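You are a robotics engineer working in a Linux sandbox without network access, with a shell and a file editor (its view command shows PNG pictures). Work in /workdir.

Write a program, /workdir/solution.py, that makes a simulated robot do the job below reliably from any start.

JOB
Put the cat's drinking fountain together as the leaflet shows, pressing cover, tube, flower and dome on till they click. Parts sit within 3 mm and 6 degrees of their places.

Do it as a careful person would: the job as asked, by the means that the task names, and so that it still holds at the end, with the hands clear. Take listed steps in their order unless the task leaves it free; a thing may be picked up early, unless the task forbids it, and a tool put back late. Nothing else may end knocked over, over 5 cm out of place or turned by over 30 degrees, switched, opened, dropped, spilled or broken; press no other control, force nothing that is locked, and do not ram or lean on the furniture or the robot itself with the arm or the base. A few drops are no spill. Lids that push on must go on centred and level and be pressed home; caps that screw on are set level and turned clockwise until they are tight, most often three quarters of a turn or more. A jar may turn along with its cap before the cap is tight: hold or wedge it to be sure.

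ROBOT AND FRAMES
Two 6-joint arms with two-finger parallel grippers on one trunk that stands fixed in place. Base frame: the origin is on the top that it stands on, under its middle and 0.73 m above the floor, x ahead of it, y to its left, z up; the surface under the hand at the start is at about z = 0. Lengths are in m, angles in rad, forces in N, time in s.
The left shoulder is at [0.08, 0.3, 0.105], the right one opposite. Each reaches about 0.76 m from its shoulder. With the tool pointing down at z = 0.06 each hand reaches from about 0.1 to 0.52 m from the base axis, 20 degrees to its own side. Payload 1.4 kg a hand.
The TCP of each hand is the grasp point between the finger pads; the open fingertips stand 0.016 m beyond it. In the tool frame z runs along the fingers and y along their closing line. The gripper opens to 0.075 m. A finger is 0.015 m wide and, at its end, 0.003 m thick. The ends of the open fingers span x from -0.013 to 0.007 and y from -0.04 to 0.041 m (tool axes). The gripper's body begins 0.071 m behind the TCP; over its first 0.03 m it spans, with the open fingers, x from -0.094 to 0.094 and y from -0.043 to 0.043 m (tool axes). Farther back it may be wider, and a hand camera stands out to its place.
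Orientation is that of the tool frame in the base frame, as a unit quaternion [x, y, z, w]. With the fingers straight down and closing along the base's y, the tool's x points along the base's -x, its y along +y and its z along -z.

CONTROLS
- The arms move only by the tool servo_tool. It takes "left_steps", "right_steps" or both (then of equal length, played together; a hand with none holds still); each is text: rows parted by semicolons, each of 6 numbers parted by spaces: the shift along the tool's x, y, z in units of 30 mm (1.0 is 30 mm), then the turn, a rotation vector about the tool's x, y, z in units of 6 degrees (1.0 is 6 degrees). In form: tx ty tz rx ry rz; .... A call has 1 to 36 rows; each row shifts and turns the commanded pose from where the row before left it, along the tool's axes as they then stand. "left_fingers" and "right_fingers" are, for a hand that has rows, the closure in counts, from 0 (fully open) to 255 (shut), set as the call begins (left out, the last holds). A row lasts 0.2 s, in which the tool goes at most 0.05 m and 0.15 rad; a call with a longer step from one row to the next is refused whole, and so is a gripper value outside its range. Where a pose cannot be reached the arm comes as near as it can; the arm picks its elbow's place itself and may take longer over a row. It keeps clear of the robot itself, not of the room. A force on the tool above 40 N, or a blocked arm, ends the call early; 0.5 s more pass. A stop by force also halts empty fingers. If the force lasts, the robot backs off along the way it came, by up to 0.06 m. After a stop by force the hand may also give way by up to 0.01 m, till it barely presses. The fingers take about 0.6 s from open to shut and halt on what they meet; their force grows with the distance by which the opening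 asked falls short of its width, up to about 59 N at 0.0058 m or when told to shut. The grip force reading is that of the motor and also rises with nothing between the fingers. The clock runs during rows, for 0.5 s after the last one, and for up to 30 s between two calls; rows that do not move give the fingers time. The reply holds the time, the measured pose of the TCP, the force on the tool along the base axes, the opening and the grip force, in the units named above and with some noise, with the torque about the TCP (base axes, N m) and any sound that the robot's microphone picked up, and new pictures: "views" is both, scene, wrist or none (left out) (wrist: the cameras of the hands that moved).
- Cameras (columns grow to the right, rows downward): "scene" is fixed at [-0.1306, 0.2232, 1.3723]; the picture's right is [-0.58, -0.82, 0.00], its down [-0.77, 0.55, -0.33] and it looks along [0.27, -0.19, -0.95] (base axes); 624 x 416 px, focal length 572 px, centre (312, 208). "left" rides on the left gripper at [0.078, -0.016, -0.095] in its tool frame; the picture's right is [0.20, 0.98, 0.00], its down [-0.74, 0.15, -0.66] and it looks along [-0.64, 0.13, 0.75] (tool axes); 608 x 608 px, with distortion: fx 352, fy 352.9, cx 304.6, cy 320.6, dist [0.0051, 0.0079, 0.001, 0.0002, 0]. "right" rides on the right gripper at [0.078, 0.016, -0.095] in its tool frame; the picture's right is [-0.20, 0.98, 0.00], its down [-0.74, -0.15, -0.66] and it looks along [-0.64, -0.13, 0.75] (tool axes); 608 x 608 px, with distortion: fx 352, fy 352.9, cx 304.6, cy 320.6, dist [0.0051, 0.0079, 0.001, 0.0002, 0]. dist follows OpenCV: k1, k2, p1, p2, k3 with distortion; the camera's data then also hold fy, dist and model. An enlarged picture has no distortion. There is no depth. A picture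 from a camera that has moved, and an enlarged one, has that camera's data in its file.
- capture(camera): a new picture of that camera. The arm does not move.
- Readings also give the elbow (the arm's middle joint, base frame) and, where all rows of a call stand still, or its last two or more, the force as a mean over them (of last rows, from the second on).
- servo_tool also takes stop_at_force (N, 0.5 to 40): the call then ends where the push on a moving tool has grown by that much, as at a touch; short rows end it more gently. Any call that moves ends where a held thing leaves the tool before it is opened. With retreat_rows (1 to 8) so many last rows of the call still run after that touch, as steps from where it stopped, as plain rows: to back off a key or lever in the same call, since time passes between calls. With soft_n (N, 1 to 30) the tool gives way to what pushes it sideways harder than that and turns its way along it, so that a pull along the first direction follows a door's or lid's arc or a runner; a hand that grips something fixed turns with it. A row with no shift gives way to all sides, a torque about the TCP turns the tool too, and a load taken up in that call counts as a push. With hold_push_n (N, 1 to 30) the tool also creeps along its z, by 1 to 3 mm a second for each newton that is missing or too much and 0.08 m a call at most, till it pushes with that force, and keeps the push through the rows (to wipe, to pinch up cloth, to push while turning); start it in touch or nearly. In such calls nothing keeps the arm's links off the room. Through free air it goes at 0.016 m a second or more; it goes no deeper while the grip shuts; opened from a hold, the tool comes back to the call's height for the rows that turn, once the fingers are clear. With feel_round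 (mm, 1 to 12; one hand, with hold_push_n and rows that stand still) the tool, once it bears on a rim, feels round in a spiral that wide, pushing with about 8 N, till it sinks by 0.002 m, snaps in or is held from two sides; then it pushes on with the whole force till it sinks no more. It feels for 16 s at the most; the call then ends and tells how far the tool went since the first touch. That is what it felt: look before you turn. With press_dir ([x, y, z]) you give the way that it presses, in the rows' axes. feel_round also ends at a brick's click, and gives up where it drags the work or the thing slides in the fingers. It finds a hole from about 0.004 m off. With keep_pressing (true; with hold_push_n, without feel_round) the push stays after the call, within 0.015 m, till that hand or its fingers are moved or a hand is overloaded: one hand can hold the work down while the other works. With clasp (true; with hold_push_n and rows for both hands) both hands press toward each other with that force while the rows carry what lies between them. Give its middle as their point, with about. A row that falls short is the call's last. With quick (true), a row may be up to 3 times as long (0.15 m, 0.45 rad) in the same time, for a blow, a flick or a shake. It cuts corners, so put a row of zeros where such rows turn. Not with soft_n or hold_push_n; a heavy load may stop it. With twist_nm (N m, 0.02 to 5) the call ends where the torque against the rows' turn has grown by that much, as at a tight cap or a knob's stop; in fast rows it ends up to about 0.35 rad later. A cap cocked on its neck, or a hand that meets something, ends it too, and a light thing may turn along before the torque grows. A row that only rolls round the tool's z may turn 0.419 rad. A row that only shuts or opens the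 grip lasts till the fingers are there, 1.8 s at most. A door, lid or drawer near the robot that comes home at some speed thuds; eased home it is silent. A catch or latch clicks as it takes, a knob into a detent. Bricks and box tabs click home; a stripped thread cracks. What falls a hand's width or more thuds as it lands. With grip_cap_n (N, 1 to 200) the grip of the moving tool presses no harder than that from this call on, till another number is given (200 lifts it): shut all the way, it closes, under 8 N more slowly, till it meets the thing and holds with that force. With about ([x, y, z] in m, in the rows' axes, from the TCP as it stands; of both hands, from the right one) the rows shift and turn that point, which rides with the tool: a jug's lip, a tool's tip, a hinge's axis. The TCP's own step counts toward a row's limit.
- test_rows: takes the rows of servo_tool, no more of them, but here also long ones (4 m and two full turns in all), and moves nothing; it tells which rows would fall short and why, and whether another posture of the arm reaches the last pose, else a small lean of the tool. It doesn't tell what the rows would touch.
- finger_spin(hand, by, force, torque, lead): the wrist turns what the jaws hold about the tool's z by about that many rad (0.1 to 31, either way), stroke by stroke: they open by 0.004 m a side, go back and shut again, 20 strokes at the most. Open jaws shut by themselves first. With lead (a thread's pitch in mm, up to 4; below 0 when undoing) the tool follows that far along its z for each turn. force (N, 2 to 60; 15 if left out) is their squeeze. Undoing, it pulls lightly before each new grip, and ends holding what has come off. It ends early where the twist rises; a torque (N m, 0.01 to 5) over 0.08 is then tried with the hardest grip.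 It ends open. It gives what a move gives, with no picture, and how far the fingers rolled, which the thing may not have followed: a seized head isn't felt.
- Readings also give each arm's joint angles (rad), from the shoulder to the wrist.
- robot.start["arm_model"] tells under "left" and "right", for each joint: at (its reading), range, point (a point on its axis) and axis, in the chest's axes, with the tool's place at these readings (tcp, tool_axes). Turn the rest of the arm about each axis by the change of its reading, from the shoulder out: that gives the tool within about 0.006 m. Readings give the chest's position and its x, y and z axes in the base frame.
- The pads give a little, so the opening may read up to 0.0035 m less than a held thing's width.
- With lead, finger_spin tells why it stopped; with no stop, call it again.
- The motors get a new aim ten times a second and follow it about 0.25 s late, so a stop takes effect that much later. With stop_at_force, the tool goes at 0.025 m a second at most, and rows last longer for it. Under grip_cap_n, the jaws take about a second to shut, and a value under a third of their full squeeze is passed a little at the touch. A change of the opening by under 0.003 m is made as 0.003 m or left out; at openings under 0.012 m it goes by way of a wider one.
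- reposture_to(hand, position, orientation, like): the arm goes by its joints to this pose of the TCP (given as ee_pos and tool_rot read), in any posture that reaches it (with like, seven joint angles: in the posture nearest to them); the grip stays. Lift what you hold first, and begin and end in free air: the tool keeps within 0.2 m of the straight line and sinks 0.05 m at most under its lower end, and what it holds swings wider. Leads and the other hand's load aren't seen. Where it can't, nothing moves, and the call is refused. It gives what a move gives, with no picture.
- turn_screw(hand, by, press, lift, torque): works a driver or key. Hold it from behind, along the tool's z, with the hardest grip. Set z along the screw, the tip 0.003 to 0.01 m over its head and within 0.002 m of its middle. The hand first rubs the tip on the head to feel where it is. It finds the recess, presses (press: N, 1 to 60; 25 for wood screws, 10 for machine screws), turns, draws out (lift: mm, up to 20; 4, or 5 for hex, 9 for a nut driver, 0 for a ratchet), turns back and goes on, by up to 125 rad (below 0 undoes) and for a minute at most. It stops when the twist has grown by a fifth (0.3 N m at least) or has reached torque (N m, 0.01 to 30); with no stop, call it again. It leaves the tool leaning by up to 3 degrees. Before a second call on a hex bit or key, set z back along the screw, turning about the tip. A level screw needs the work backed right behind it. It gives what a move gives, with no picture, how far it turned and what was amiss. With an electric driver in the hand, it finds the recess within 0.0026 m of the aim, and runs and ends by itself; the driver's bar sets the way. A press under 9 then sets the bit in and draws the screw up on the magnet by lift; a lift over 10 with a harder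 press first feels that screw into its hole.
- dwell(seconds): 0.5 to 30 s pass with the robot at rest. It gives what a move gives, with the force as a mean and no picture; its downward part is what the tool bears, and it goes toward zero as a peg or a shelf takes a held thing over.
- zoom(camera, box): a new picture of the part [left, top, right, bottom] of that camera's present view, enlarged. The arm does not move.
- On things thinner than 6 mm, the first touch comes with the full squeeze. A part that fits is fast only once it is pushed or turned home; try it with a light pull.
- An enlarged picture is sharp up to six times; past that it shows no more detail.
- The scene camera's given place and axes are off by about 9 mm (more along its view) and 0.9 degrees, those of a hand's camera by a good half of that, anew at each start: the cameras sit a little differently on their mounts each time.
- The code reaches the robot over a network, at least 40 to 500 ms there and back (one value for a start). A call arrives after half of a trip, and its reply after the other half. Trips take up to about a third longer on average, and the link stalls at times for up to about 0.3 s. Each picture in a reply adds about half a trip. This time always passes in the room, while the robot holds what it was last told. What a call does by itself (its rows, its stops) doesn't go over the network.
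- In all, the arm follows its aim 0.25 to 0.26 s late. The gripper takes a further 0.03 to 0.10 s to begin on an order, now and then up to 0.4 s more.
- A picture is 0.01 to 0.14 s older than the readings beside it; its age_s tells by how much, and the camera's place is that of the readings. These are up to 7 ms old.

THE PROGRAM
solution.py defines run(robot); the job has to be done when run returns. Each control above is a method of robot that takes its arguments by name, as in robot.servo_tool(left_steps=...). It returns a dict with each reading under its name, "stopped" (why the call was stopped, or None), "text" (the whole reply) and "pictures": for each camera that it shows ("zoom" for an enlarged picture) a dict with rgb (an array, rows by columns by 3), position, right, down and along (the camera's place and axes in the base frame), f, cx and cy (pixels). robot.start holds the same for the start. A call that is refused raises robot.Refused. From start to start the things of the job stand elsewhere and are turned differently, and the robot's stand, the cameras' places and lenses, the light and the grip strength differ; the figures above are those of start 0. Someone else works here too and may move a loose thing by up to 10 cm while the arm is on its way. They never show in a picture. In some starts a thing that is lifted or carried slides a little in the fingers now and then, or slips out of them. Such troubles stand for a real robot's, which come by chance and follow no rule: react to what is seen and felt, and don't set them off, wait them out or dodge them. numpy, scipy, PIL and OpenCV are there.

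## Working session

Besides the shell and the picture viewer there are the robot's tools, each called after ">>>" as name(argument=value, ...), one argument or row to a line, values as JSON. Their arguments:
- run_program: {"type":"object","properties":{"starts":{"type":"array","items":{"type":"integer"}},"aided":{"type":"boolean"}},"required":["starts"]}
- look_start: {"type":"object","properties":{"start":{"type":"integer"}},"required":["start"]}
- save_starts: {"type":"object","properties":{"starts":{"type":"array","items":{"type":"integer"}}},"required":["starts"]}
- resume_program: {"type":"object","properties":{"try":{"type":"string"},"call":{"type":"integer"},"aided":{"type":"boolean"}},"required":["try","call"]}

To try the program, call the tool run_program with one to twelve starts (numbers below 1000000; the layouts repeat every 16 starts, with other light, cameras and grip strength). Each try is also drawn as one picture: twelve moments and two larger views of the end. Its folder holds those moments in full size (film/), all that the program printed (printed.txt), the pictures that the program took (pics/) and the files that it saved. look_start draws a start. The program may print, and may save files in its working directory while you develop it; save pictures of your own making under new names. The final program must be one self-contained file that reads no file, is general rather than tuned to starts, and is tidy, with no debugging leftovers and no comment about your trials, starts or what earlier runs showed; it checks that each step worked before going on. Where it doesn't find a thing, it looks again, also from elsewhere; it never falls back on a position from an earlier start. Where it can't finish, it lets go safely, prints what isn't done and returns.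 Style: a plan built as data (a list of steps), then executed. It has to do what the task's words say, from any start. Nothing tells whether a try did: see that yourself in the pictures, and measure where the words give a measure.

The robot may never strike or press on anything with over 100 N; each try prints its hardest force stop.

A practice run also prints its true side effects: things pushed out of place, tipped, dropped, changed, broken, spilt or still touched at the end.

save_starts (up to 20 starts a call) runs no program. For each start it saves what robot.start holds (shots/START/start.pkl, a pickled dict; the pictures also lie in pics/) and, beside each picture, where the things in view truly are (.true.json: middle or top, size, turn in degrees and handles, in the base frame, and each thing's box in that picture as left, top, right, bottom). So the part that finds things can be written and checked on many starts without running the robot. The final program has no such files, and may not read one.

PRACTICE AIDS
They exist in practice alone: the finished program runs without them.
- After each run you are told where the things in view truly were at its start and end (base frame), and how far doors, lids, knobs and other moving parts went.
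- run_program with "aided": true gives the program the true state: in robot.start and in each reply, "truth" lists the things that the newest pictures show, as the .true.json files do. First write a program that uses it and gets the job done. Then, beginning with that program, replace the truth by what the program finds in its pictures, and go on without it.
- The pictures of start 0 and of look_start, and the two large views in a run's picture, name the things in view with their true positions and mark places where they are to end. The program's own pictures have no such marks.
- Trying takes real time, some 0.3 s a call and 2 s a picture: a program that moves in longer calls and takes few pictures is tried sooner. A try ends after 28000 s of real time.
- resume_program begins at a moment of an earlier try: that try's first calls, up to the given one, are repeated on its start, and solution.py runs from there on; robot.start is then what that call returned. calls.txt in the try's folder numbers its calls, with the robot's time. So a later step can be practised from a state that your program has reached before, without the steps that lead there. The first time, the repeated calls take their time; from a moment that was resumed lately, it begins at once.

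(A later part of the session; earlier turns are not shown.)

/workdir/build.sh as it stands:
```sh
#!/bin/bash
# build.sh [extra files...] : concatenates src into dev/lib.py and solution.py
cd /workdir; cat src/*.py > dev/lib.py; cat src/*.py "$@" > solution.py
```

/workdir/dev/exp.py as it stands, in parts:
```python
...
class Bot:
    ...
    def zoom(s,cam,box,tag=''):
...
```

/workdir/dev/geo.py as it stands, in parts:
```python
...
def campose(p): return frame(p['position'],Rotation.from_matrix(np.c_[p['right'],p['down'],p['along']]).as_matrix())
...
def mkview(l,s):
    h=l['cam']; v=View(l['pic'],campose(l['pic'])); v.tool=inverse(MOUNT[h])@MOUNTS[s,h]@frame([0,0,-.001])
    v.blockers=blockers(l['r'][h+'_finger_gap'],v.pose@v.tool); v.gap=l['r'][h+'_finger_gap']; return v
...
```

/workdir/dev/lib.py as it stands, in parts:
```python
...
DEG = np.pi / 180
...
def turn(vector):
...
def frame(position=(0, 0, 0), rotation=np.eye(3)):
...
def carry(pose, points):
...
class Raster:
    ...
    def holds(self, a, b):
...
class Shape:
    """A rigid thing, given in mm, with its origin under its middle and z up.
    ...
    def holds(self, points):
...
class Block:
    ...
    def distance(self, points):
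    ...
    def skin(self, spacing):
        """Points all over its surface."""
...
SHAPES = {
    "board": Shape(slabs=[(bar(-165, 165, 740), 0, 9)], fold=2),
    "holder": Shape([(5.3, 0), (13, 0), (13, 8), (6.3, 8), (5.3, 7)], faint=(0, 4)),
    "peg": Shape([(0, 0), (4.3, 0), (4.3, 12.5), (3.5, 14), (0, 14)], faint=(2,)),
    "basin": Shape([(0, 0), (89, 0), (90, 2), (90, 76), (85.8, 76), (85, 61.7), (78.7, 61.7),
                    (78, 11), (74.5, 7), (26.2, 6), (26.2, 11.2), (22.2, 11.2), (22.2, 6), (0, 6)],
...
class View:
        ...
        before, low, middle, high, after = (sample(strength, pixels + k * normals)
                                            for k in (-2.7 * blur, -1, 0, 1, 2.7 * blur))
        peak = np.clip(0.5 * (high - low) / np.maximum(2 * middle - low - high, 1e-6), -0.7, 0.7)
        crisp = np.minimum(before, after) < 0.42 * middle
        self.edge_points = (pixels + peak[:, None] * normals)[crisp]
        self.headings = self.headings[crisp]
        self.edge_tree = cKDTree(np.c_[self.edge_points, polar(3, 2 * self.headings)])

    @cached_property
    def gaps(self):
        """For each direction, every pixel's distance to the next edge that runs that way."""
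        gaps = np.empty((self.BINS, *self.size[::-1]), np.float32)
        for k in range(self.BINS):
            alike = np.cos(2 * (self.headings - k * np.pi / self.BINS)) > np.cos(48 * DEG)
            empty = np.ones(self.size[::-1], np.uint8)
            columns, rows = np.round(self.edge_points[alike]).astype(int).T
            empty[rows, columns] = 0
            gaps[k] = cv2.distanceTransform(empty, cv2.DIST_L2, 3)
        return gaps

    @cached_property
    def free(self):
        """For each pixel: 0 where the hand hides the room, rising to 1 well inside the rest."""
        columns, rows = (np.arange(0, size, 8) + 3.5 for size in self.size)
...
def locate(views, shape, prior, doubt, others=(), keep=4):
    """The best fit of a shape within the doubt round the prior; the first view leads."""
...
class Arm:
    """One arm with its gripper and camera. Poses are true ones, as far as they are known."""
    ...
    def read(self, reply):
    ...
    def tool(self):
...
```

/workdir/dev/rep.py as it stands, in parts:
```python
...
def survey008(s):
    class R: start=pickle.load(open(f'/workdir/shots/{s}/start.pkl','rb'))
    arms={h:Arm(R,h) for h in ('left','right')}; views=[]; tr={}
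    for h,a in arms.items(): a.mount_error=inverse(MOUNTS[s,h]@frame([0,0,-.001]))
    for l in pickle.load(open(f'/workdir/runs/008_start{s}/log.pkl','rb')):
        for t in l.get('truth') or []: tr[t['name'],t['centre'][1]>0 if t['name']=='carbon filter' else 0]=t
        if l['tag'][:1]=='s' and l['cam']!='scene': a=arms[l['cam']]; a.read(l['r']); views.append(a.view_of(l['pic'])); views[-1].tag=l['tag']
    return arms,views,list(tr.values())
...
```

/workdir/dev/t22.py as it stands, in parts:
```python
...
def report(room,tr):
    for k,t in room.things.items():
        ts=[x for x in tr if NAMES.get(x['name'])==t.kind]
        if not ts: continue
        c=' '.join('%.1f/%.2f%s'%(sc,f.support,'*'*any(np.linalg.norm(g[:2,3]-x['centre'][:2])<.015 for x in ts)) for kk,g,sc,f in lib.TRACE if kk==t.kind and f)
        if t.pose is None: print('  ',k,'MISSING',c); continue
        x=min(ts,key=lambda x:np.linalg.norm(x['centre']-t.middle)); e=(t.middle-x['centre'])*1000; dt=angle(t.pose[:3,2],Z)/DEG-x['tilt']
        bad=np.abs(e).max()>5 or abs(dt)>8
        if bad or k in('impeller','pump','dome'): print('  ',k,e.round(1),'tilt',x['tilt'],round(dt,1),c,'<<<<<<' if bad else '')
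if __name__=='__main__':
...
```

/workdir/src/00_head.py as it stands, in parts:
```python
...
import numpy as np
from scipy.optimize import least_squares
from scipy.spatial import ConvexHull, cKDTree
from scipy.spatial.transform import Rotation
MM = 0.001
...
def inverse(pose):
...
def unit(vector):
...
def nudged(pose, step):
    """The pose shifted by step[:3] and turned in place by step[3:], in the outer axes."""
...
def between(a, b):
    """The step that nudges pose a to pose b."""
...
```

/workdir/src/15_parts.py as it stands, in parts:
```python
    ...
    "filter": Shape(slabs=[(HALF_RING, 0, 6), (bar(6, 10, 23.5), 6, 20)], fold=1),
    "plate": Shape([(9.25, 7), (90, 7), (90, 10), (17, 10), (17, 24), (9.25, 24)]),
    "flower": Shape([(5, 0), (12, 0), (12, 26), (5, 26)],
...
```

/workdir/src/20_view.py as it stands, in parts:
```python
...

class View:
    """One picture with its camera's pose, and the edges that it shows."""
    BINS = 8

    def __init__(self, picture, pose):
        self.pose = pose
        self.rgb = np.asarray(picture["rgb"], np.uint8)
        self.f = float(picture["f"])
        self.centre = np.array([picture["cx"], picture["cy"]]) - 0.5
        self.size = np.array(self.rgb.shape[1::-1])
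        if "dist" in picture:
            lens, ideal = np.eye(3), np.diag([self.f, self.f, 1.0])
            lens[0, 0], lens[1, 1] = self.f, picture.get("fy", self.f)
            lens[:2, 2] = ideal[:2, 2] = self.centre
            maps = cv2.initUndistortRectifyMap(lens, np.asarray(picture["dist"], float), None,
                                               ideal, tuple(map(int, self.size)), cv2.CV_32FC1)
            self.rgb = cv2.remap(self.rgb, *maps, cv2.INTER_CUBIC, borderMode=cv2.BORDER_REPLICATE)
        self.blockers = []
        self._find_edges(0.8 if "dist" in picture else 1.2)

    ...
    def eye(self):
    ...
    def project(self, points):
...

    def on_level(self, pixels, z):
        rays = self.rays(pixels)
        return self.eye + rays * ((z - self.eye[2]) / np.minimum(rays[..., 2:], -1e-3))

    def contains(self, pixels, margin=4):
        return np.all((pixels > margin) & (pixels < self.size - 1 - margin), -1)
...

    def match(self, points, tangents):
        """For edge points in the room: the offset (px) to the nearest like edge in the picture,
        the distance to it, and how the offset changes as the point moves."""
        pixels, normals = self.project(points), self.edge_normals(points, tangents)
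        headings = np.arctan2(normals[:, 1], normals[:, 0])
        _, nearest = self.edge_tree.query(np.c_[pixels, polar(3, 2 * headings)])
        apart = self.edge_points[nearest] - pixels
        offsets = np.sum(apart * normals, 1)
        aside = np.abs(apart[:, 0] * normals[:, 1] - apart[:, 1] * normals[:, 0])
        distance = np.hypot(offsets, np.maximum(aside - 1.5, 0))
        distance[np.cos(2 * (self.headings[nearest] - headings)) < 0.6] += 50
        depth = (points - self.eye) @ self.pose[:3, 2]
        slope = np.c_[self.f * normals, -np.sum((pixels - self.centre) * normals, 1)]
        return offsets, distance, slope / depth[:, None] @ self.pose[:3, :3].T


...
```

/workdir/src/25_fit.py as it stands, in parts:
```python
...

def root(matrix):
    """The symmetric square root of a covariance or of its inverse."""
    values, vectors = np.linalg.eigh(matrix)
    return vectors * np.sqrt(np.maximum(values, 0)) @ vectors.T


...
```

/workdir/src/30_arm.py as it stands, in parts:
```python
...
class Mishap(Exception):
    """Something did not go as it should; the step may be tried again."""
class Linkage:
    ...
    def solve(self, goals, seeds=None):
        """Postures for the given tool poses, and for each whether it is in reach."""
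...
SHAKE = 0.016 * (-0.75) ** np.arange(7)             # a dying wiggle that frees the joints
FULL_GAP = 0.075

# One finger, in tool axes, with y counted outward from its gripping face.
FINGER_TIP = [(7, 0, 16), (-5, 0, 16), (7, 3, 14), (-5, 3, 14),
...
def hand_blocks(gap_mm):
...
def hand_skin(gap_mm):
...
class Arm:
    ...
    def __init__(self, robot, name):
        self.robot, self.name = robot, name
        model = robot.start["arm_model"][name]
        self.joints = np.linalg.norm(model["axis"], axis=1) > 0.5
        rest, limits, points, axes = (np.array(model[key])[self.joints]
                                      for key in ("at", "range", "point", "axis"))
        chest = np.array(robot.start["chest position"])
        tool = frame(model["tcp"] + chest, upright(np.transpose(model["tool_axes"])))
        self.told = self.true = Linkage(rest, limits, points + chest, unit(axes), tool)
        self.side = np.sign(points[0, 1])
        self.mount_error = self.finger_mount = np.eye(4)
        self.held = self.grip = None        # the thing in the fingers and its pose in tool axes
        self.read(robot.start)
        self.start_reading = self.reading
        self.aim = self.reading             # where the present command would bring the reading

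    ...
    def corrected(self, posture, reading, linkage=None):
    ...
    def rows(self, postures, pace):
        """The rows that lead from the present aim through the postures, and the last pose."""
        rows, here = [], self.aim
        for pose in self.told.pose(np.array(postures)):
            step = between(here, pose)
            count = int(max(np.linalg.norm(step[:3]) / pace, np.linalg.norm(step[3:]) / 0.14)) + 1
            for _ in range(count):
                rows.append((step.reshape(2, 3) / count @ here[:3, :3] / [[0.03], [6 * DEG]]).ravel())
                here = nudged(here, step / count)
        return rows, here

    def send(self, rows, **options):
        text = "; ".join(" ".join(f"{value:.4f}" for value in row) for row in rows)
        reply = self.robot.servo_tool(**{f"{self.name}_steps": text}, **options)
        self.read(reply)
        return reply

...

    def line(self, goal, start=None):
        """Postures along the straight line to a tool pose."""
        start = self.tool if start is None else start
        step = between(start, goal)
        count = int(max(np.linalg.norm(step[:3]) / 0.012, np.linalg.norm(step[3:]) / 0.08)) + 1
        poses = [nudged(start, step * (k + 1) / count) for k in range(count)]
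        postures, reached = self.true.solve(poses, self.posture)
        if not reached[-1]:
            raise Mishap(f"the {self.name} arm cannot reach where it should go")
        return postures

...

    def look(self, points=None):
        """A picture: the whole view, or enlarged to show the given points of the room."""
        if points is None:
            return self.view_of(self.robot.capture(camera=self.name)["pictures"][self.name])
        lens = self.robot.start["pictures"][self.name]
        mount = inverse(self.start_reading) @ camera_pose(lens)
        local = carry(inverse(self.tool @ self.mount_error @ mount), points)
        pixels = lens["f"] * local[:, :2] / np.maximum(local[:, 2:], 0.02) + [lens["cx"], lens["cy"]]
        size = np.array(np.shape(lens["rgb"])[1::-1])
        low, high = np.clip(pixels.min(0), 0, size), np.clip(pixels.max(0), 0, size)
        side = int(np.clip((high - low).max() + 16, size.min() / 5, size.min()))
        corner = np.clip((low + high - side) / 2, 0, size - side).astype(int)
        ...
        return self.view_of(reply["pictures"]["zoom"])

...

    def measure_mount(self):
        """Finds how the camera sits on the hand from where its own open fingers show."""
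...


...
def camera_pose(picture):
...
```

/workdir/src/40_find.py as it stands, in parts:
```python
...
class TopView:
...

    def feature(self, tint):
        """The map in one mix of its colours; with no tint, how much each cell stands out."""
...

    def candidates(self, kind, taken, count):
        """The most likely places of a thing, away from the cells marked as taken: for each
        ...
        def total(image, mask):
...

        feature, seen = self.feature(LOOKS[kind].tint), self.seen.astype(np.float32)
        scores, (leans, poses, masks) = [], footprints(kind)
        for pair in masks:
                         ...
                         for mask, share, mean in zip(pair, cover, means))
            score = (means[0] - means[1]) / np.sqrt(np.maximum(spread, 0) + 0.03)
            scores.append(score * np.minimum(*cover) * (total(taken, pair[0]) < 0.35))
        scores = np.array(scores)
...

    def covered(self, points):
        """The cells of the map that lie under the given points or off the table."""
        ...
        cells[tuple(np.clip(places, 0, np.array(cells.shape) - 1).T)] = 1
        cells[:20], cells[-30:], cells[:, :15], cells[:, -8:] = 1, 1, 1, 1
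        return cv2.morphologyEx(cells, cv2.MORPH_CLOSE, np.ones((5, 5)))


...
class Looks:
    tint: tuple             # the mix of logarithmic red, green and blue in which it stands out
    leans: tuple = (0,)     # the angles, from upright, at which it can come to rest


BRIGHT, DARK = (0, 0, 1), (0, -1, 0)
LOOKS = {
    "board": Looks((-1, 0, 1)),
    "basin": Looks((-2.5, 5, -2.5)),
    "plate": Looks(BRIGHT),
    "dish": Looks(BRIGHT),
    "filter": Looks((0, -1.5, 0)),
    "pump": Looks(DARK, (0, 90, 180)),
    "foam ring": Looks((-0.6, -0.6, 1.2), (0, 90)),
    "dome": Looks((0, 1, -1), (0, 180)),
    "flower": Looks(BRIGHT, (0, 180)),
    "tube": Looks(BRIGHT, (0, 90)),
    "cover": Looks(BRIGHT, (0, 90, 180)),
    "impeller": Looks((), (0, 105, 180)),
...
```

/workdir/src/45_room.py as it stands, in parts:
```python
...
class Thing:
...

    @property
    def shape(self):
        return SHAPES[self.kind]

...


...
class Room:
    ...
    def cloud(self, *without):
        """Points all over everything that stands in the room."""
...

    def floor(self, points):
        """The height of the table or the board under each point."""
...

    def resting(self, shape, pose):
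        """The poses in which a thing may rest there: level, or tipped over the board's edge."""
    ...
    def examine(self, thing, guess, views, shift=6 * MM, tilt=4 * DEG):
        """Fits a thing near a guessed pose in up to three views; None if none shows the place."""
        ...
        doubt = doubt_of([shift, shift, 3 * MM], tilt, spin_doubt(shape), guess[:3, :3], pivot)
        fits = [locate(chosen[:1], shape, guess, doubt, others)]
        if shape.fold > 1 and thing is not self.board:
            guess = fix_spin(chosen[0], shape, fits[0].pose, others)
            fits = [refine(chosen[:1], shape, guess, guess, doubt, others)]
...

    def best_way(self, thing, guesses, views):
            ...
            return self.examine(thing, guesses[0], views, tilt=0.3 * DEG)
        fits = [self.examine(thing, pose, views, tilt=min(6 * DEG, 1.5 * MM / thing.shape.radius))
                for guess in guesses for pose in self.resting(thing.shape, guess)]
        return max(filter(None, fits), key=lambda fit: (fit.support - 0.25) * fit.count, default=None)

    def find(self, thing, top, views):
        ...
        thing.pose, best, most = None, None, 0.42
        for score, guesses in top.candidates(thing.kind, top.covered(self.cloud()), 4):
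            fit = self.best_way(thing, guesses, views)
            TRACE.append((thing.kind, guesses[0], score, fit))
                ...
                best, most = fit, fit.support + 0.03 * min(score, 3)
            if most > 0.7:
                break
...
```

View /workdir/pics/a.png

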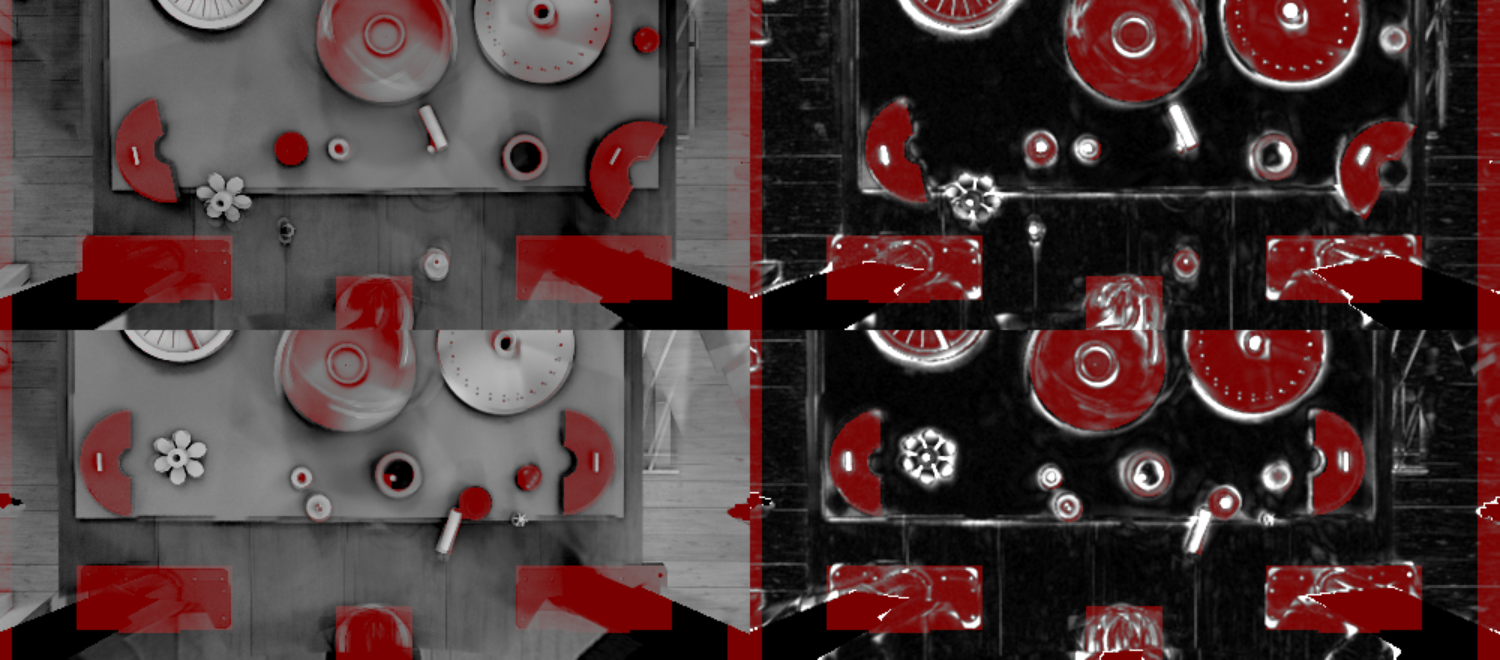

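```bash
cd /workdir; python - <<'EOF'
s=open('src/40_find.py').read()
s=s.replace('''        feature, seen = self.feature(LOOKS[kind].tint), self.seen.astype(np.float32)
''','''        seen = self.seen * (1 - cv2.dilate(taken, np.ones((7, 7))))
        feature = self.feature(LOOKS[kind].tint) * seen
''')
s=s.replace('''            scores.append(score * np.minimum(*cover) * (total(taken, pair[0]) < 0.35))''','''            scores.append(score * np.minimum(1, cover[0] ** 2 * 1.4) * np.minimum(1, cover[1] * 1.6))''')
s=s.replace('''    "pump": Looks(DARK, (0, 90, 180)),
    "foam ring": Looks((-0.6, -0.6, 1.2), (0, 90)),
    "dome": Looks((0, 1, -1), (0, 180)),
    "flower": Looks(BRIGHT, (0, 180)),''','''    "foam ring": Looks((-0.6, -0.6, 1.2), (0, 90)),
    "pump": Looks(DARK, (0, 90, 180)),
    "dome": Looks((0, 1, -1), (0, 180)),
    "flower": Looks((), (0, 180)),''')
open('src/40_find.py','w').write(s)
s=open('src/45_room.py').read()
s=s.replace('''        fits = [locate(chosen[:1], shape, guess, doubt, others)]
        if shape.fold > 1 and thing is not self.board:
''','''        spins = np.arange(0, 60, 15) if shape.fold == 6 else [0]
        fits = [max((locate(chosen[:1], shape, guess @ frame(rotation=turn(spin * DEG * Z)), doubt, others)
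                     for spin in spins), key=lambda fit: fit.support)]
        if thing.kind == "dish":
''')
open('src/45_room.py','w').write(s)
EOF
./build.sh; cd dev; sed -i "s/('impeller','pump','dome')/('impeller','flower')/" t22.py
export OMP_NUM_THREADS=1; python t22.py 0 2 7 > /tmp/o1 & python t22.py 10 11 12 >/tmp/o2; wait; cat /tmp/o1 /tmp/o2
```

```text
0 35.332247257232666
   dome [-0.7 -0.7 -6.9] tilt 0 175.0 3.0/0.79* <<<<<<
   flower [-1.   0.3  0.6] tilt 0 0.6 0.8/0.10 0.8/0.13 0.8/0.87* 
   impeller [-1.1 -2.3  1.8] tilt 0 0.4 1.8/0.24 1.6/0.33 1.6/0.54 1.5/0.64* 
2 31.17953848838806
   dome [-1.1 -3.   3.6] tilt 0 8.4 2.8/0.74* <<<<<<
   flower [-1.1 -2.4 -0.1] tilt 0 0.7 0.9/0.15 0.9/0.12 0.8/0.19 0.7/0.85 
   impeller [-1.6 -1.4  3.6] tilt 0 3.8 1.6/0.29 1.4/0.58* 1.3/0.34 1.3/0.23 
7 27.002207040786743
   flower [-2.   0.1 -0.1] tilt 23 0.4 0.8/0.84* 
   impeller MISSING 1.9/0.30 1.6/0.22 1.5/0.07 1.4/0.27
10 35.91351819038391
   flower [-0.7 -1.4  1.1] tilt 0 0.6 0.8/0.12 0.8/0.10 0.7/0.84* 
   cover [308.  479.6  -5.8] tilt 0 153.1 1.6/0.43 1.5/0.26 1.4/0.41 1.2/0.38 <<<<<<
   impeller [-0.7 -1.3  4.2] tilt 0 0.4 1.8/0.28 1.4/0.13 1.2/0.65* 1.2/0.32 
11 31.671161890029907
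   dome [-4.3  5.6 -3.9] tilt 0 154.3 3.3/0.77* <<<<<<
   flower [ 1.2  0.1 -0.3] tilt 0 0.8 0.8/0.16 0.8/0.87* 
   tube [-2.2  0.8  1.6] tilt 78 26.3 1.7/0.92* <<<<<<
   impeller [-2.9  1.8  4.1] tilt 0 1.9 1.6/0.35 1.6/0.26 1.5/0.65* 1.5/0.39 
12 29.718810081481934
   flower [-1.6  1.  -0.4] tilt 0 0.9 0.8/0.12 0.8/0.14 0.8/0.84* 
   impeller [ 372.  -222.4    3.9] tilt 180 -86.8 1.6/0.43 1.6/0.31 1.5/0.36 1.4/0.26 <<<<<<
```

```bash
cd /workdir; python - <<'EOF'
s=open('src/40_find.py').read()
a=s.index('    def feature('); b=s.index('    def candidates(')
s=s[:a]+'''    @cached_property
    def oddness(self):
        """How much each cell stands out, straight lines along the table aside."""
        odd = [np.linalg.norm(self.colour - median_filter(self.colour, (*size, 1)), axis=2)
               for size in ((61, 1), (1, 61))]
        return np.minimum(np.minimum(*odd), 0.5)

'''+s[b:]
s=s.replace('''        feature = self.feature(LOOKS[kind].tint) * seen
''','''        tint = LOOKS[kind].tint
        feature = (self.colour @ tint if tint else self.oddness).astype(np.float32) * seen
''')
s=s.replace('''            score = (means[0] - means[1]) / np.sqrt(np.maximum(spread, 0) + 0.03)
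''','''            score = (means[0] - means[1]) / (np.sqrt(np.maximum(spread, 0) + 0.03) if tint else 0.12)
''')
s=s.replace('''    "tube": Looks(BRIGHT, (0, 90)),
    "cover": Looks(BRIGHT, (0, 90, 180)),''','''    "tube": Looks(BRIGHT, (90, 0)),
    "cover": Looks((), (0, 90, 180)),''')
s=s.replace("leans: tuple = (0,)     # the angles, from upright, at which it can come to rest","leans: tuple = (0,)     # the angles from upright at which it can rest, the likeliest first")
open('src/40_find.py','w').write(s)
s=open('src/00_head.py').read()
s=s.replace("from scipy.optimize","from scipy.ndimage import median_filter\nfrom scipy.optimize")
open('src/00_head.py','w').write(s)
s=open('src/45_room.py').read()
s=s.replace('''        fits = [self.examine(thing, pose, views, tilt=min(6 * DEG, 1.5 * MM / thing.shape.radius))
                for guess in guesses for pose in self.resting(thing.shape, guess)]
        return max(filter(None, fits), key=lambda fit: (fit.support - 0.25) * fit.count, default=None)
''','''        best, most = None, -np.inf
        for guess, odds in zip(guesses, (1, 0.7, 0.7)):
            for pose in self.resting(thing.shape, guess):
                fit = self.examine(thing, pose, views, tilt=min(5 * DEG, 1.5 * MM / thing.shape.radius))
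                if fit and (fit.support - 0.25) * fit.count * odds > most:
                    best, most = fit, (fit.support - 0.25) * fit.count * odds
        return best
''')
s=s.replace('''        for score, guesses in top.candidates(thing.kind, top.covered(self.cloud()), 4):
''','''        taken = top.covered(self.cloud())
        for score, guesses in top.candidates(thing.kind, taken, 4):
''')
open('src/45_room.py','w').write(s)
EOF
./build.sh; cd dev; sed -i "s/('impeller','flower')/('impeller','flower','cover')/; s/'\*'\*any(np.linalg.norm(g\[:2,3\]-x\['centre'\]\[:2\])<.015 for x in ts)/'*' if any(np.linalg.norm(g[:2,3]-x['centre'][:2])<.02 for x in ts) else str((g[:2,3]*1000).astype(int))/" t22.py
export OMP_NUM_THREADS=1; python t22.py 0 2 7 > /tmp/o1 & python t22.py 10 11 12 >/tmp/o2; wait; cat /tmp/o1 /tmp/o2
```

```text
0 29.041208267211914
   flower [-1.   0.3  0.6] tilt 0 0.6 2.2/0.87* 
   cover [369.8  20.2 -12. ] tilt 0 8.5 3.2/0.33[532 414] 3.1/0.24[ 530 -434] 3.0/0.45[566  -4] 2.8/0.33[538 -99] <<<<<<
   impeller [282.8 -75.9 -31.1] tilt 0 104.2 3.3/0.28[564 448] 3.1/0.24[ 530 -434] 3.1/0.23[532 414] 2.9/0.34[ 564 -240] <<<<<<
2 28.151305437088013
   dome [-1.  -3.   3.5] tilt 0 8.2 2.8/0.74* <<<<<<
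   flower [-1.1 -2.4 -0.1] tilt 0 0.7 1.8/0.85* 
   cover MISSING 3.2/0.26[ 544 -432] 2.7/0.22[530 410] 2.7/0.26[362 246] 2.6/0.34[ 562 -103]
   impeller [127.9 206.7  -8.9] tilt 0 112.9 3.0/0.30[380 190] 2.8/0.20[ 540 -430] 2.8/0.36[360 248] 2.7/0.23[564 -99] <<<<<<
7 26.270724773406982
   flower [-2.   0.1 -0.1] tilt 23 0.4 2.2/0.84* 
   cover [-1.9  0.   1.1] tilt 0 0.3 3.0/0.75* 
   impeller [-1.4  0.9  0.3] tilt 180 -0.3 2.6/0.30[564 450] 2.6/0.32[534 412] 2.6/0.82* 
10 34.28896164894104
   flower [-0.7 -1.4  1.1] tilt 0 0.6 2.1/0.13[ 140 -103] 2.1/0.84* 
   cover [ 210.  -379.1  -20.6] tilt 0 175.2 3.1/0.30[530 412] 2.9/0.23[562 448] 2.4/0.40[ 460 -426] 2.4/0.32[304 180] <<<<<<
   impeller MISSING 3.5/0.25[564 446] 2.9/0.24[532 410] 2.8/0.26[ 162 -105] 2.7/0.33[302 178]
11 23.399863481521606
   dome [-12.1  15.9   9.2] tilt 0 26.2 3.3/0.68* <<<<<<
   flower [-0.   1.4 -0.3] tilt 0 0.7 2.6/0.87* 
   tube [-2.2  0.8  1.6] tilt 78 26.3 1.7/0.92[ 176 -109] <<<<<<
   cover [-1.4  0.3  1.6] tilt 0 0.4 2.5/0.77* 
   impeller MISSING 2.9/0.25[ 234 -213] 2.4/0.19[184 384] 2.4/0.31[ 558 -454] 2.3/0.21[ 296 -169]
12 28.974798440933228
   flower [-0.8  0.2 -2.1] tilt 0 1.0 2.1/0.81* 
   cover [-0.4  0.5  1.8] tilt 0 0.4 2.8/0.29[556 -95] 2.8/0.37[ 532 -424] 2.7/0.17[102 156] 2.4/0.75* 
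   impeller [1.1 2.9 1.6] tilt 180 -0.7 3.1/0.26[ 532 -428] 2.9/0.28[428 252] 2.9/0.26[554 -91] 2.7/0.82* 
```

```bash
cd /workdir; python - <<'EOF'
s=open('src/40_find.py').read()
a=s.index('    @cached_property\n    def oddness'); b=s.index('    def candidates(')
s=s[:a]+'''    def oddness(self, radius):
        """How much each cell stands out, leaving aside shadows and lines along the table."""
        length, odd = int(2.5 * radius / self.CELL) * 2 + 1, []
        for size in (length, 1, 1), (1, length, 1):
            apart = self.colour - median_filter(self.colour, size)
            shade = np.minimum(apart.mean(2, keepdims=True), 0)
            odd.append(np.linalg.norm(apart - 0.6 * shade, axis=2))
        return np.minimum(np.minimum(*odd), 0.5)

'''+s[b:]
s=s.replace("self.colour @ tint if tint else self.oddness).astype","self.colour @ tint if tint else self.oddness(SHAPES[kind].radius)).astype")
s=s.replace("cells[:20], cells[-30:], cells[:, :15], cells[:, -8:] = 1, 1, 1, 1","cells[:25], cells[:, :30], cells[:, -12:] = 1, 1, 1\n        cells[-(20 if large else 65):] = 1")
s=s.replace("def covered(self, points):","def covered(self, points, large):")
open('src/40_find.py','w').write(s)
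s=open('src/45_room.py').read()
s=s.replace("top.covered(self.cloud())","top.covered(self.cloud(), thing.shape.radius > 0.05)")
s=s.replace("top.candidates(thing.kind, taken, 4)","top.candidates(thing.kind, taken, 7)")
s=s.replace('''                if fit and (fit.support - 0.25) * fit.count * odds > most:
''','''                if fit is None or abs(carry(fit.pose, Z * thing.shape.height / 2)[2] - carry(pose, Z * thing.shape.height / 2)[2]) > 7 * MM:
                    continue
                if (fit.support - 0.25) * fit.count * odds > most:
''')
s=s.replace("if most > 0.7:","if most > 0.62:")
open('src/45_room.py','w').write(s)
EOF
./build.sh; cd dev; 
export OMP_NUM_THREADS=1; python t22.py 0 2 7 > /tmp/o1 & python t22.py 10 11 12 >/tmp/o2; wait; cat /tmp/o1 /tmp/o2
```

```text
0 27.04915452003479
   plate MISSING 0.5/0.11[ 238 -124] 0.4/0.07[236 162] 0.4/0.10[254 272] 0.4/0.07[250 144]
   flower [-1.   0.3  0.6] tilt 0 0.6 2.8/0.87* 
   cover [ 0.2 -1.1  0.9] tilt 0 0.0 2.9/0.72* 
   impeller [-1.2 -2.5  2.4] tilt 0 0.7 2.1/0.67* 
2 22.86295986175537
   plate MISSING 0.4/0.12[ 406 -300] 0.4/0.06[252 156] 0.4/0.07[252 190] 0.4/0.07[252 140] 0.4/0.09[260 260]
   dome [-1.  -3.   3.5] tilt 0 8.2 2.8/0.74* <<<<<<
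   flower [-2.  -0.9 -0.8] tilt 0 0.5 2.1/0.86* 
   cover [-1.1 -2.  -0.7] tilt 0 0.7 3.0/0.33[ 462 -428] 2.2/0.75* 
   impeller [-2.  -1.5  4.3] tilt 0 3.9 3.4/0.21[ 404 -225] 2.1/0.57* 
7 29.18290138244629
   plate [ 74.8 451.8  -7.4] tilt 0 3.0 1.1/0.53[470 215] 0.5/0.08[222 211] 0.5/0.08[ 250 -103] 0.4/0.08[278 207] 0.4/0.12[ 416 -290] 0.3/0.26[470 246] <<<<<<
   dish MISSING 0.5/0.10[218 209] 0.5/0.07[240 209] 0.5/0.06[ 246 -120] 0.5/0.05[282 200] 0.4/0.05[362 312] 0.4/0.10[ 420 -306]
   flower [-2.   0.1 -0.1] tilt 23 0.4 2.5/0.84* 
   cover [-1.9  0.   1.1] tilt 0 0.3 3.1/0.75* 
   impeller [-1.4  0.9  0.3] tilt 180 -0.3 3.3/0.24[ 404 -223] 2.2/0.82* 
10 46.268258810043335
   plate [  3.  423.3 -11.2] tilt 0 1.1 1.1/0.51[402 186] 0.5/0.13[ 412 -300] 0.5/0.06[ 218 -288] 0.4/0.13[432 276] 0.4/0.06[ 214 -268] 0.4/0.07[242  85] <<<<<<
   dish MISSING 0.6/0.07[236 203] 0.5/0.06[456 322] 0.5/0.08[ 412 -312] 0.5/0.06[ 220 -262] 0.4/0.08[ 231 -302] 0.4/0.06[240 122]
   flower [-0.7 -1.4  1.1] tilt 0 0.6 2.8/0.84* 
   cover [ 1.1 -1.7 -0.3] tilt 0 0.4 2.6/0.33[ 460 -430] 2.6/0.82* 
   impeller [-0.7 -1.3  4.2] tilt 0 0.3 2.1/0.33[496 -66] 1.9/0.39[480  34] 1.9/0.20[456  52] 1.8/0.65* 
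11 23.275529861450195
   plate MISSING 0.6/0.11[ 402 -254] 0.5/0.07[ 302 -151] 0.5/0.08[254 198] 0.5/0.14[ 202 -372] 0.4/0.08[246 182]
   dome [-4.3  5.5 -4. ] tilt 0 154.3 3.3/0.77* <<<<<<
   flower [-0.   1.4 -0.3] tilt 0 0.7 3.1/0.87* 
   tube [-2.2  0.8  1.6] tilt 78 26.3 1.7/0.92[ 176 -109] <<<<<<
   cover [-1.4  0.3  1.6] tilt 0 0.4 2.9/0.77* 
   impeller [-2.7  1.6  3.7] tilt 0 1.6 2.5/0.24[ 400 -178] 2.2/0.65* 
12 29.362191200256348
   plate [113.6 410.3 -11.7] tilt 0 7.2 1.3/0.63[508 186] <<<<<<
   dish MISSING 0.5/0.07[ 398 -312] 0.5/0.07[ 216 -234] 0.5/0.10[ 236 -225] 0.5/0.05[368 310] 0.4/0.07[228 -39] 0.4/0.08[ 216 -211]
   flower [-0.8 -1.  -1.2] tilt 0 0.5 2.7/0.82* 
   cover [-0.4  0.5  1.8] tilt 0 0.4 3.0/0.75* 
   impeller [-0.6  0.2  0.9] tilt 180 -0.4 2.2/0.82* 
```

```bash
cd /workdir; python - <<'EOF'
s=open('src/15_parts.py').read()
s=s.replace('''Shape([(9.25, 7), (90, 7), (90, 10), (17, 10), (17, 24), (9.25, 24)])''','''Shape([(9.25, 7), (82, 7), (82, 0), (84, 0), (84, 7), (90, 7), (90, 10), (17, 10),
                    (17, 24), (9.25, 24)])''')
open('src/15_parts.py','w').write(s)
s=open('src/45_room.py').read()
s=s.replace("if most > 0.62:","if most > 0.7:")
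open('src/45_room.py','w').write(s)
EOF
./build.sh; cd dev; export OMP_NUM_THREADS=1; sed -i "s/if bad or k in.*: print/if bad: print/" t22.py; python t22.py 0 2 7 > /tmp/o1 & python t22.py 10 11 12 >/tmp/o2; wait; cat /tmp/o1 /tmp/o2; python - <<'EOF'
from rep import *
class R: start=pickle.load(open('/workdir/shots/0/start.pkl','rb'))
a=Arm(R,'left'); print(a.told.limits, a.told.points*1000, a.told.axes, a.told.tool[:3,3],a.told.rest)
EOF
```

```text
0 22.96721577644348
2 34.36107063293457
   dome [-1.  -3.   3.5] tilt 0 8.2 2.8/0.74* <<<<<<
7 24.760403871536255
10 32.51474332809448
11 22.377645015716553
   dome [-4.3  5.5 -4. ] tilt 0 154.3 3.3/0.77* <<<<<<
   tube [-2.2  0.8  1.6] tilt 78 26.3 1.7/0.92[ 176 -109] <<<<<<
12 20.045284509658813
[[-2.58  3.02]
 [-1.54  2.06]
 [ 0.03  3.05]
 [-1.54  1.54]
 [ 0.03  3.11]
 [-2.06  2.06]] [[ 60.1 300.   64.1]
 [ 80.1 299.8 105. ]
 [192.8 298.7 343.8]
 [444.9 296.2 348.4]
 [483.7 295.8 274. ]
 [443.8 295.9 239.1]] [[ 0.    0.   -1.  ]
 [ 0.01  1.    0.  ]
 [ 0.01  1.    0.  ]
 [ 0.01  1.    0.  ]
 [ 1.   -0.01 -0.01]
 [ 0.01  0.01  1.  ]] [0.4  0.29 0.11] [0.01 0.44 1.35 1.36 1.56 0.01]
```

```bash
cd /workdir; python - <<'EOF'
s=open('src/20_view.py').read()
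a=s.index('class View:'); b=s.index('    @property\n    def eye'); c=s.index('    def match(')
view=s[a:b]; cam=s[b:c]
cam=cam.replace('''    def on_level(self, pixels, z):
        rays = self.rays(pixels)
        return self.eye + rays * ((z - self.eye[2]) / np.minimum(rays[..., 2:], -1e-3))

''','')
head='''class Camera:
    """A pinhole camera at a pose, with the bodies that stand in its way."""

    def __init__(self, picture):
        self.f = float(picture["f"])
        self.centre = np.array([picture["cx"], picture["cy"]]) - 0.5
        self.size = np.array(np.shape(picture["rgb"])[1::-1])
        self.pose, self.blockers = np.eye(4), []

'''
view=view.replace('class View:','class View(Camera):').replace("One picture with its camera's pose, and the edges that it shows.","One picture, and the edges that it shows.")
view=view.replace('''    def __init__(self, picture, pose):
        self.pose = pose
        self.rgb = np.asarray(picture["rgb"], np.uint8)
        self.f = float(picture["f"])
        self.centre = np.array([picture["cx"], picture["cy"]]) - 0.5
        self.size = np.array(self.rgb.shape[1::-1])
''','''    def __init__(self, picture):
        super().__init__(picture)
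        self.rgb = np.asarray(picture["rgb"], np.uint8)
''').replace("        self.blockers = []\n","")
s=s[:a]+head+cam+'\n'+view+s[c:]
open('src/20_view.py','w').write(s)

s=open('src/25_fit.py').read()
s=s.replace('''def root(matrix)''','''def doubt_along(axes, shifts, turns):
    """The covariance of a pose that may shift along, and turn about, the given axes."""
    effect = np.kron(np.eye(2), axes)
    return effect @ np.diag(np.r_[shifts, turns] ** 2) @ effect.T


def root(matrix)''')
open('src/25_fit.py','w').write(s)

s=open('src/30_arm.py').read()
s=s.replace('''        self.start_reading = self.reading
''','''        self.lens = robot.start["pictures"][name]
        self.mount = inverse(self.reading) @ camera_pose(self.lens)
        self.other = None
''')
a=s.index('    def look(self'); b=s.index('    def measure_mount')
s=s[:a]+'''    def camera(self, tool):
        """The hand's camera, if the tool stood at this pose."""
        camera = Camera(self.lens)
        camera.pose = tool @ self.mount_error @ self.mount
        camera.blockers = [(block, tool) for block in self.blocks[:5]] + self.other.bodies()
        return camera

    def bodies(self):
        """The hand and what it holds, as they stand."""
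        tool = self.tool
        load = [(self.held.shape, tool @ self.grip)] if self.held else []
        return [(block, tool) for block in self.blocks] + load

    def bones(self, postures):
        """Points along the middle of the upper arm and the forearm."""
        joints = self.true.chain(postures)[1]
        shares = np.linspace(0, 1, 9)[:, None]
        return np.concatenate([joints[..., k, None, :] * (1 - shares) + joints[..., k + 1, None, :] * shares
                               for k in (1, 2)] + [joints[..., 4:5, :]], -2)

    def cloud(self):
        """Points all over the arm and what it holds."""
        ball = unit(np.random.default_rng(0).standard_normal((60, 3))) * ARM_RADIUS
        hand = [hand_skin(round(self.gap / MM))] + [carry(self.grip, self.held.shape.skin)] * bool(self.held) if self.held else [hand_skin(round(self.gap / MM))]
        return np.vstack([carry(self.tool, np.vstack(hand)),
                          (self.bones(self.posture)[:, None] + ball).reshape(-1, 3)])

    @cached_property
    def lookouts(self):
        """A large stock of postures in which the camera looks down at the table."""
        low, high = self.told.limits.T + [[0.08], [-0.08]]
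        low, high = np.maximum(low, [-2.2, -1.1, 0.3, 0, 1, -2]), np.minimum(high, [2.2, 1.6, 2.6, 2, 2.1, 2])
        postures = np.random.default_rng(0).uniform(low, high, (150000, 6))
        tools = self.told.pose(postures)
        radius = np.linalg.norm(tools[:, :2, 3] - self.told.points[0, :2], axis=1)
        useful = ((tools[:, 2, 3] > 0.07) & (tools[:, 2, 3] < 0.3) & (tools[:, 2, 2] < -0.55)
                  & (radius > 0.17) & (radius < 0.48) & (tools[:, 0, 3] > 0.02)
                  & (tools[:, 0, 3] < 0.44) & (np.abs(tools[:, 1, 3]) < 0.38))
        return postures[useful]

    def look(self, points=None):
        """A picture: the whole view, or enlarged to show the given points of the room."""
        if points is None:
            return self.view_of(self.robot.capture(camera=self.name)["pictures"][self.name])
        camera = self.camera(self.tool)
        pixels, size = camera.project(points), camera.size
        low, high = np.clip(pixels.min(0), 0, size), np.clip(pixels.max(0), 0, size)
        side = int(np.clip((high - low).max() + 16, size.min() / 5, size.min()))
        corner = np.clip((low + high - side) / 2, 0, size - side).astype(int)
        reply = self.robot.zoom(camera=self.name, box=[*corner.tolist(), *(corner + side).tolist()])
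        return self.view_of(reply["pictures"]["zoom"])

    def view_of(self, picture):
        view = View(picture)
        view.arm, view.posture, view.reading, view.blocks = self, self.posture, self.reading, self.blocks
        view.mount = inverse(self.reading) @ camera_pose(picture)
        view.strangers = self.other.bodies()
        self.place_view(view)
        return view

    def place_view(self, view):
        tool = self.corrected(view.posture, view.reading)
        view.pose = tool @ self.mount_error @ view.mount
        view.blockers = [(block, tool) for block in view.blocks[:5]] + view.strangers

'''+s[b:]
s=s.replace("FULL_GAP = 0.075\n","FULL_GAP = 0.075\nARM_RADIUS = 0.045\n")
s=s.replace('''        hand = [hand_skin(round(self.gap / MM))] + [carry(self.grip, self.held.shape.skin)] * bool(self.held) if self.held else [hand_skin(round(self.gap / MM))]
        return np.vstack([carry(self.tool, np.vstack(hand)),
''','''        load = [carry(self.grip, self.held.shape.skin)] if self.held else []
        return np.vstack([carry(self.tool, np.vstack([hand_skin(round(self.gap / MM)), *load])),
''')
a=s.index('    def send(self'); b=s.index('    def line(self')
s=s[:a]+'''    def steps(self, rows):
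        text = "; ".join(" ".join(f"{value:.4f}" for value in row) for row in rows)
        return {f"{self.name}_steps": text}

    def send(self, rows, **options):
        reply = self.robot.servo_tool(**self.steps(rows), **options)
        for arm in self, self.other:
            arm.read(reply)
        return reply

    def follow(self, postures, pace=0.04, tested=False):
        """Moves through the postures; if tested, only as far as the robot says that it can."""
        rows, poses = self.rows(postures, pace)
        for first in range(0, len(rows), 36):
            batch = rows[first:first + 36]
            if tested and "every row" not in self.robot.test_rows(**self.steps(batch))["text"]:
                raise Mishap(f"the {self.name} arm cannot go that way")
            reply = self.send(batch)
            self.aim = poses[first + len(batch) - 1]
            if reply["stopped"] or np.linalg.norm(between(self.aim, self.reading)[:3]) > 0.025:
                self.aim = self.reading
                raise Mishap(f"the {self.name} arm's move ended early: {reply['stopped']}")

'''+s[b:]
s=s.replace('''and the last pose."""
        rows, here = [], self.aim''','''and the pose after each."""
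        rows, poses, here = [], [], self.aim''').replace('''                here = nudged(here, step / count)
        return rows, here''','''                here = nudged(here, step / count)
                poses.append(here)
        return rows, poses''')
open('src/30_arm.py','w').write(s)
s=open('dev/geo.py').read()
s=s.replace("v=View(l['pic'],campose(l['pic']));","v=View(l['pic']); v.pose=campose(l['pic']);")
open('dev/geo.py','w').write(s)
s=open('dev/rep.py').read()
s=s.replace("views=[]; tr={}\n    i=1","views=[]; tr={}\n    arms['left'].other=arms['right']; arms['right'].other=arms['left']; i=1")
open('dev/rep.py','w').write(s)
s=open('src/00_head.py').read()
s=s.replace("from scipy.spatial import","from scipy.sparse.csgraph import dijkstra\nfrom scipy.spatial import")
open('src/00_head.py','w').write(s)
EOF
cat > src/50_space.py <<'EOF'


# ---------------------------------------------------------------- keeping clear

def thinned(points, spacing):
    cells = np.round(points / spacing).astype(np.int64) @ [1, 1 << 16, 1 << 32]
    return points[np.unique(cells, return_index=True)[1]]


class Space:
    """The free room for one arm. All measures are clearances, told up to ENOUGH."""
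    ENOUGH = 0.025

    def __init__(self, room, arm, without=(), alone=False):
        self.room, self.arm = room, arm
        clouds = [room.cloud(*without), room.fence()] + ([] if alone else [arm.other.cloud()])
        self.points = thinned(np.vstack(clouds), 2.5 * MM)
        self.tree = cKDTree(self.points)
        self.other_tree = None if alone else cKDTree(clouds[-1])

    def for_hand(self, tool, gap):
        blocks = hand_blocks(round(gap / MM))
        corners = carry(tool, np.vstack([block.hull.points for block in blocks]))
        least = min(np.min(corners[:, 2] - self.room.floor(corners)), self.ENOUGH)
        low, high = corners.min(0) - least, corners.max(0) + least
        near = self.points[self.points[:, 2] > low[2]]
        local = carry(inverse(tool), near[np.all((near > low) & (near < high), 1)])
        return least_distance(blocks, local, least)

    def for_load(self, shape, pose):
        points = carry(pose, shape.skin[::max(1, len(shape.skin) // 700)])
        least = min(np.min(points[:, 2] - self.room.floor(points)), self.ENOUGH)
        return min(least, self.tree.query(points, distance_upper_bound=self.ENOUGH)[0].min())

    def for_posture(self, posture):
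        """For the whole arm as it is, with what it holds."""
        arm, tool = self.arm, self.arm.true.pose(posture)
        least = self.for_hand(tool, arm.gap)
        if arm.held:
            least = min(least, self.for_load(arm.held.shape, tool @ arm.grip))
        if self.other_tree:
            least = min(least, self.other_tree.query(arm.bones(posture))[0].min() - ARM_RADIUS)
        return min(least, self.tree.query(arm.bones(posture)[9:])[0].min() - ARM_RADIUS)

    def route(self, goal):
        """A chain of postures from where the arm is to the goal; None if none is free."""
        ends = np.array([self.arm.posture, goal])
        places = self.arm.true.pose(ends)[:, :3, 3]
        slack = np.array([self.for_posture(end) for end in ends]) - 1.5 * MM

        @lru_cache(None)
        def free(*posture):
            apart = np.linalg.norm(places - self.arm.true.pose(np.array(posture))[:3, 3], axis=1)
            return self.for_posture(np.array(posture)) > min(0.016, *(slack + 0.12 * apart))

        nodes = np.vstack([ends, self.raised(ends)])
        costs = np.linalg.norm((nodes[:, None] - nodes) * JOINT_SWEEP, axis=2) + 0.06
        checked = set()
        for _ in range(400):
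            lengths, before = dijkstra(costs, indices=1, return_predecessors=True)
            if np.isinf(lengths[0]):
                break
            chain = [0]
            while chain[-1] != 1:
                chain.append(before[chain[-1]])
            for a, b in zip(chain, chain[1:]):
                if not free(*nodes[b]) and b != 1:
                    costs[b], costs[:, b] = np.inf, np.inf
                    break
                if (a, b) not in checked and not all(free(*q) for q in sweep(nodes[a], nodes[b])):
                    costs[a, b] = costs[b, a] = np.inf
                    break
                checked.add((a, b))
            else:
                return nodes[chain]
        return None

    def raised(self, ends):
        """Postures above the two ends of a route, and between them, with the tool tipped outward."""
        random, linkage = np.random.default_rng(0), self.arm.true
        shares = np.r_[np.zeros(70), np.ones(70), random.random(50)]
        seeds = ends[0] + shares[:, None] * (ends[1] - ends[0])
        goals = []
        for tool in linkage.pose(seeds):
            rise = random.uniform(0.01, 0.16)
            left = unit(np.cross(Z, tool[:3, 3] - linkage.points[0]))
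            shift = rise * (Z + 0.25 * random.standard_normal(3))
            goals.append(nudged(tool, np.r_[shift, -left * random.uniform(0, 4) * rise]))
        postures, reached = linkage.solve(goals, seeds)
        return postures[reached]


JOINT_SWEEP = np.array([0.4, 0.4, 0.35, 0.25, 0.2, 0.1])    # about how far a joint swings the hand


def sweep(start, end, spacing=0.012):
    """Postures along the straight way between two, the last one included."""
    count = int(np.linalg.norm((end - start) * JOINT_SWEEP) / spacing) + 1
    return np.linspace(start, end, count + 1)[1:]


def least_distance(blocks, points, limit):
    """The least distance of any point from any block, told up to the limit."""
    for block in blocks:
        reach = max(limit, 0)
        near = np.all((points > block.hull.min_bound - reach) & (points < block.hull.max_bound + reach), 1)
        limit = block.distance(points[near]).min(initial=limit)
    return limit
EOF
python - <<'EOF'
s=open('/workdir/src/45_room.py').read()
s=s.replace('''    def floor(self, points):''','''    def fence(self):
        """Points that keep the hands from the unknown past the board's ends and its far side."""
        if self.board.pose is None:
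            return np.zeros((0, 3))
        ends = np.mgrid[0:0.25:0.01, -0.43:0.44:0.86, 0:0.16:0.01].reshape(3, -1).T
        back = np.mgrid[0.24:0.25:0.1, -0.43:0.43:0.01, 0:0.3:0.01].reshape(3, -1).T
        return carry(self.board.pose, np.vstack([ends, back]))

    def floor(self, points):''')
open('/workdir/src/45_room.py','w').write(s)
EOF
python - <<'EOF'
import pickle
log=pickle.load(open('/workdir/runs/011_start2/log.pkl','rb'))
for l in log:
    if l[0]=='servo_tool': print(l[2]['text'][:900]); print(list(l[2].keys())); break
EOF
```

```text
time: 4.6
left_ee_pos: [0.4179, 0.3216, 0.1353]
left_tool_rot: [-0.035, 0.999, -0.002, 0.036]
left_contact_force: [-5.4, -0.7, -2.2]
left_ft_torque: [-0.03, -0.05, 0.05]
left_finger_gap: 0.075
left_grip_force: 0.0
left_joint angles: [-0.065, 0.454, 0.0, 1.215, 1.401, 1.564, 0.007]
left_elbow: [0.1949, 0.3092, 0.342]
right_ee_pos: [0.3968, -0.2943, 0.1193]
right_tool_rot: [0.0, 1.0, 0.005, -0.016]
right_contact_force: [-0.2, -0.7, -0.3]
right_ft_torque: [-0.01, 0.0, -0.01]
right_finger_gap: 0.075
right_grip_force: 0.1
right_joint angles: [0.01, 0.459, 0.0, 1.288, 1.428, 1.56, 0.009]
right_elbow: [0.1969, -0.2991, 0.342]
left joints allow a turn about the tool's z of: [2.094, -2.094]
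chest position: [-0.0001, 0.0, 0.1049]
chest axes: [[1.0, 0.0, 0.0], [0.0, 1.0, 0.0], [0.0, 0.0, 1.0]]
['stopped', 'text', 'time', 'left_ee_pos', 'left_tool_rot', 'left_contact_force', 'left_ft_torque', 'left_finger_gap', 'left_grip_force', 'left_joint angles', 'left_elbow', 'right_ee_pos', 'right_tool_rot', 'right_contact_force', 'right_ft_torque', 'right_finger_gap', 'right_grip_force', 'right_joint angles', 'right_elbow', "left joints allow a turn about the tool's z of", 'chest position', 'chest axes', 'truth', 'pictures']
```

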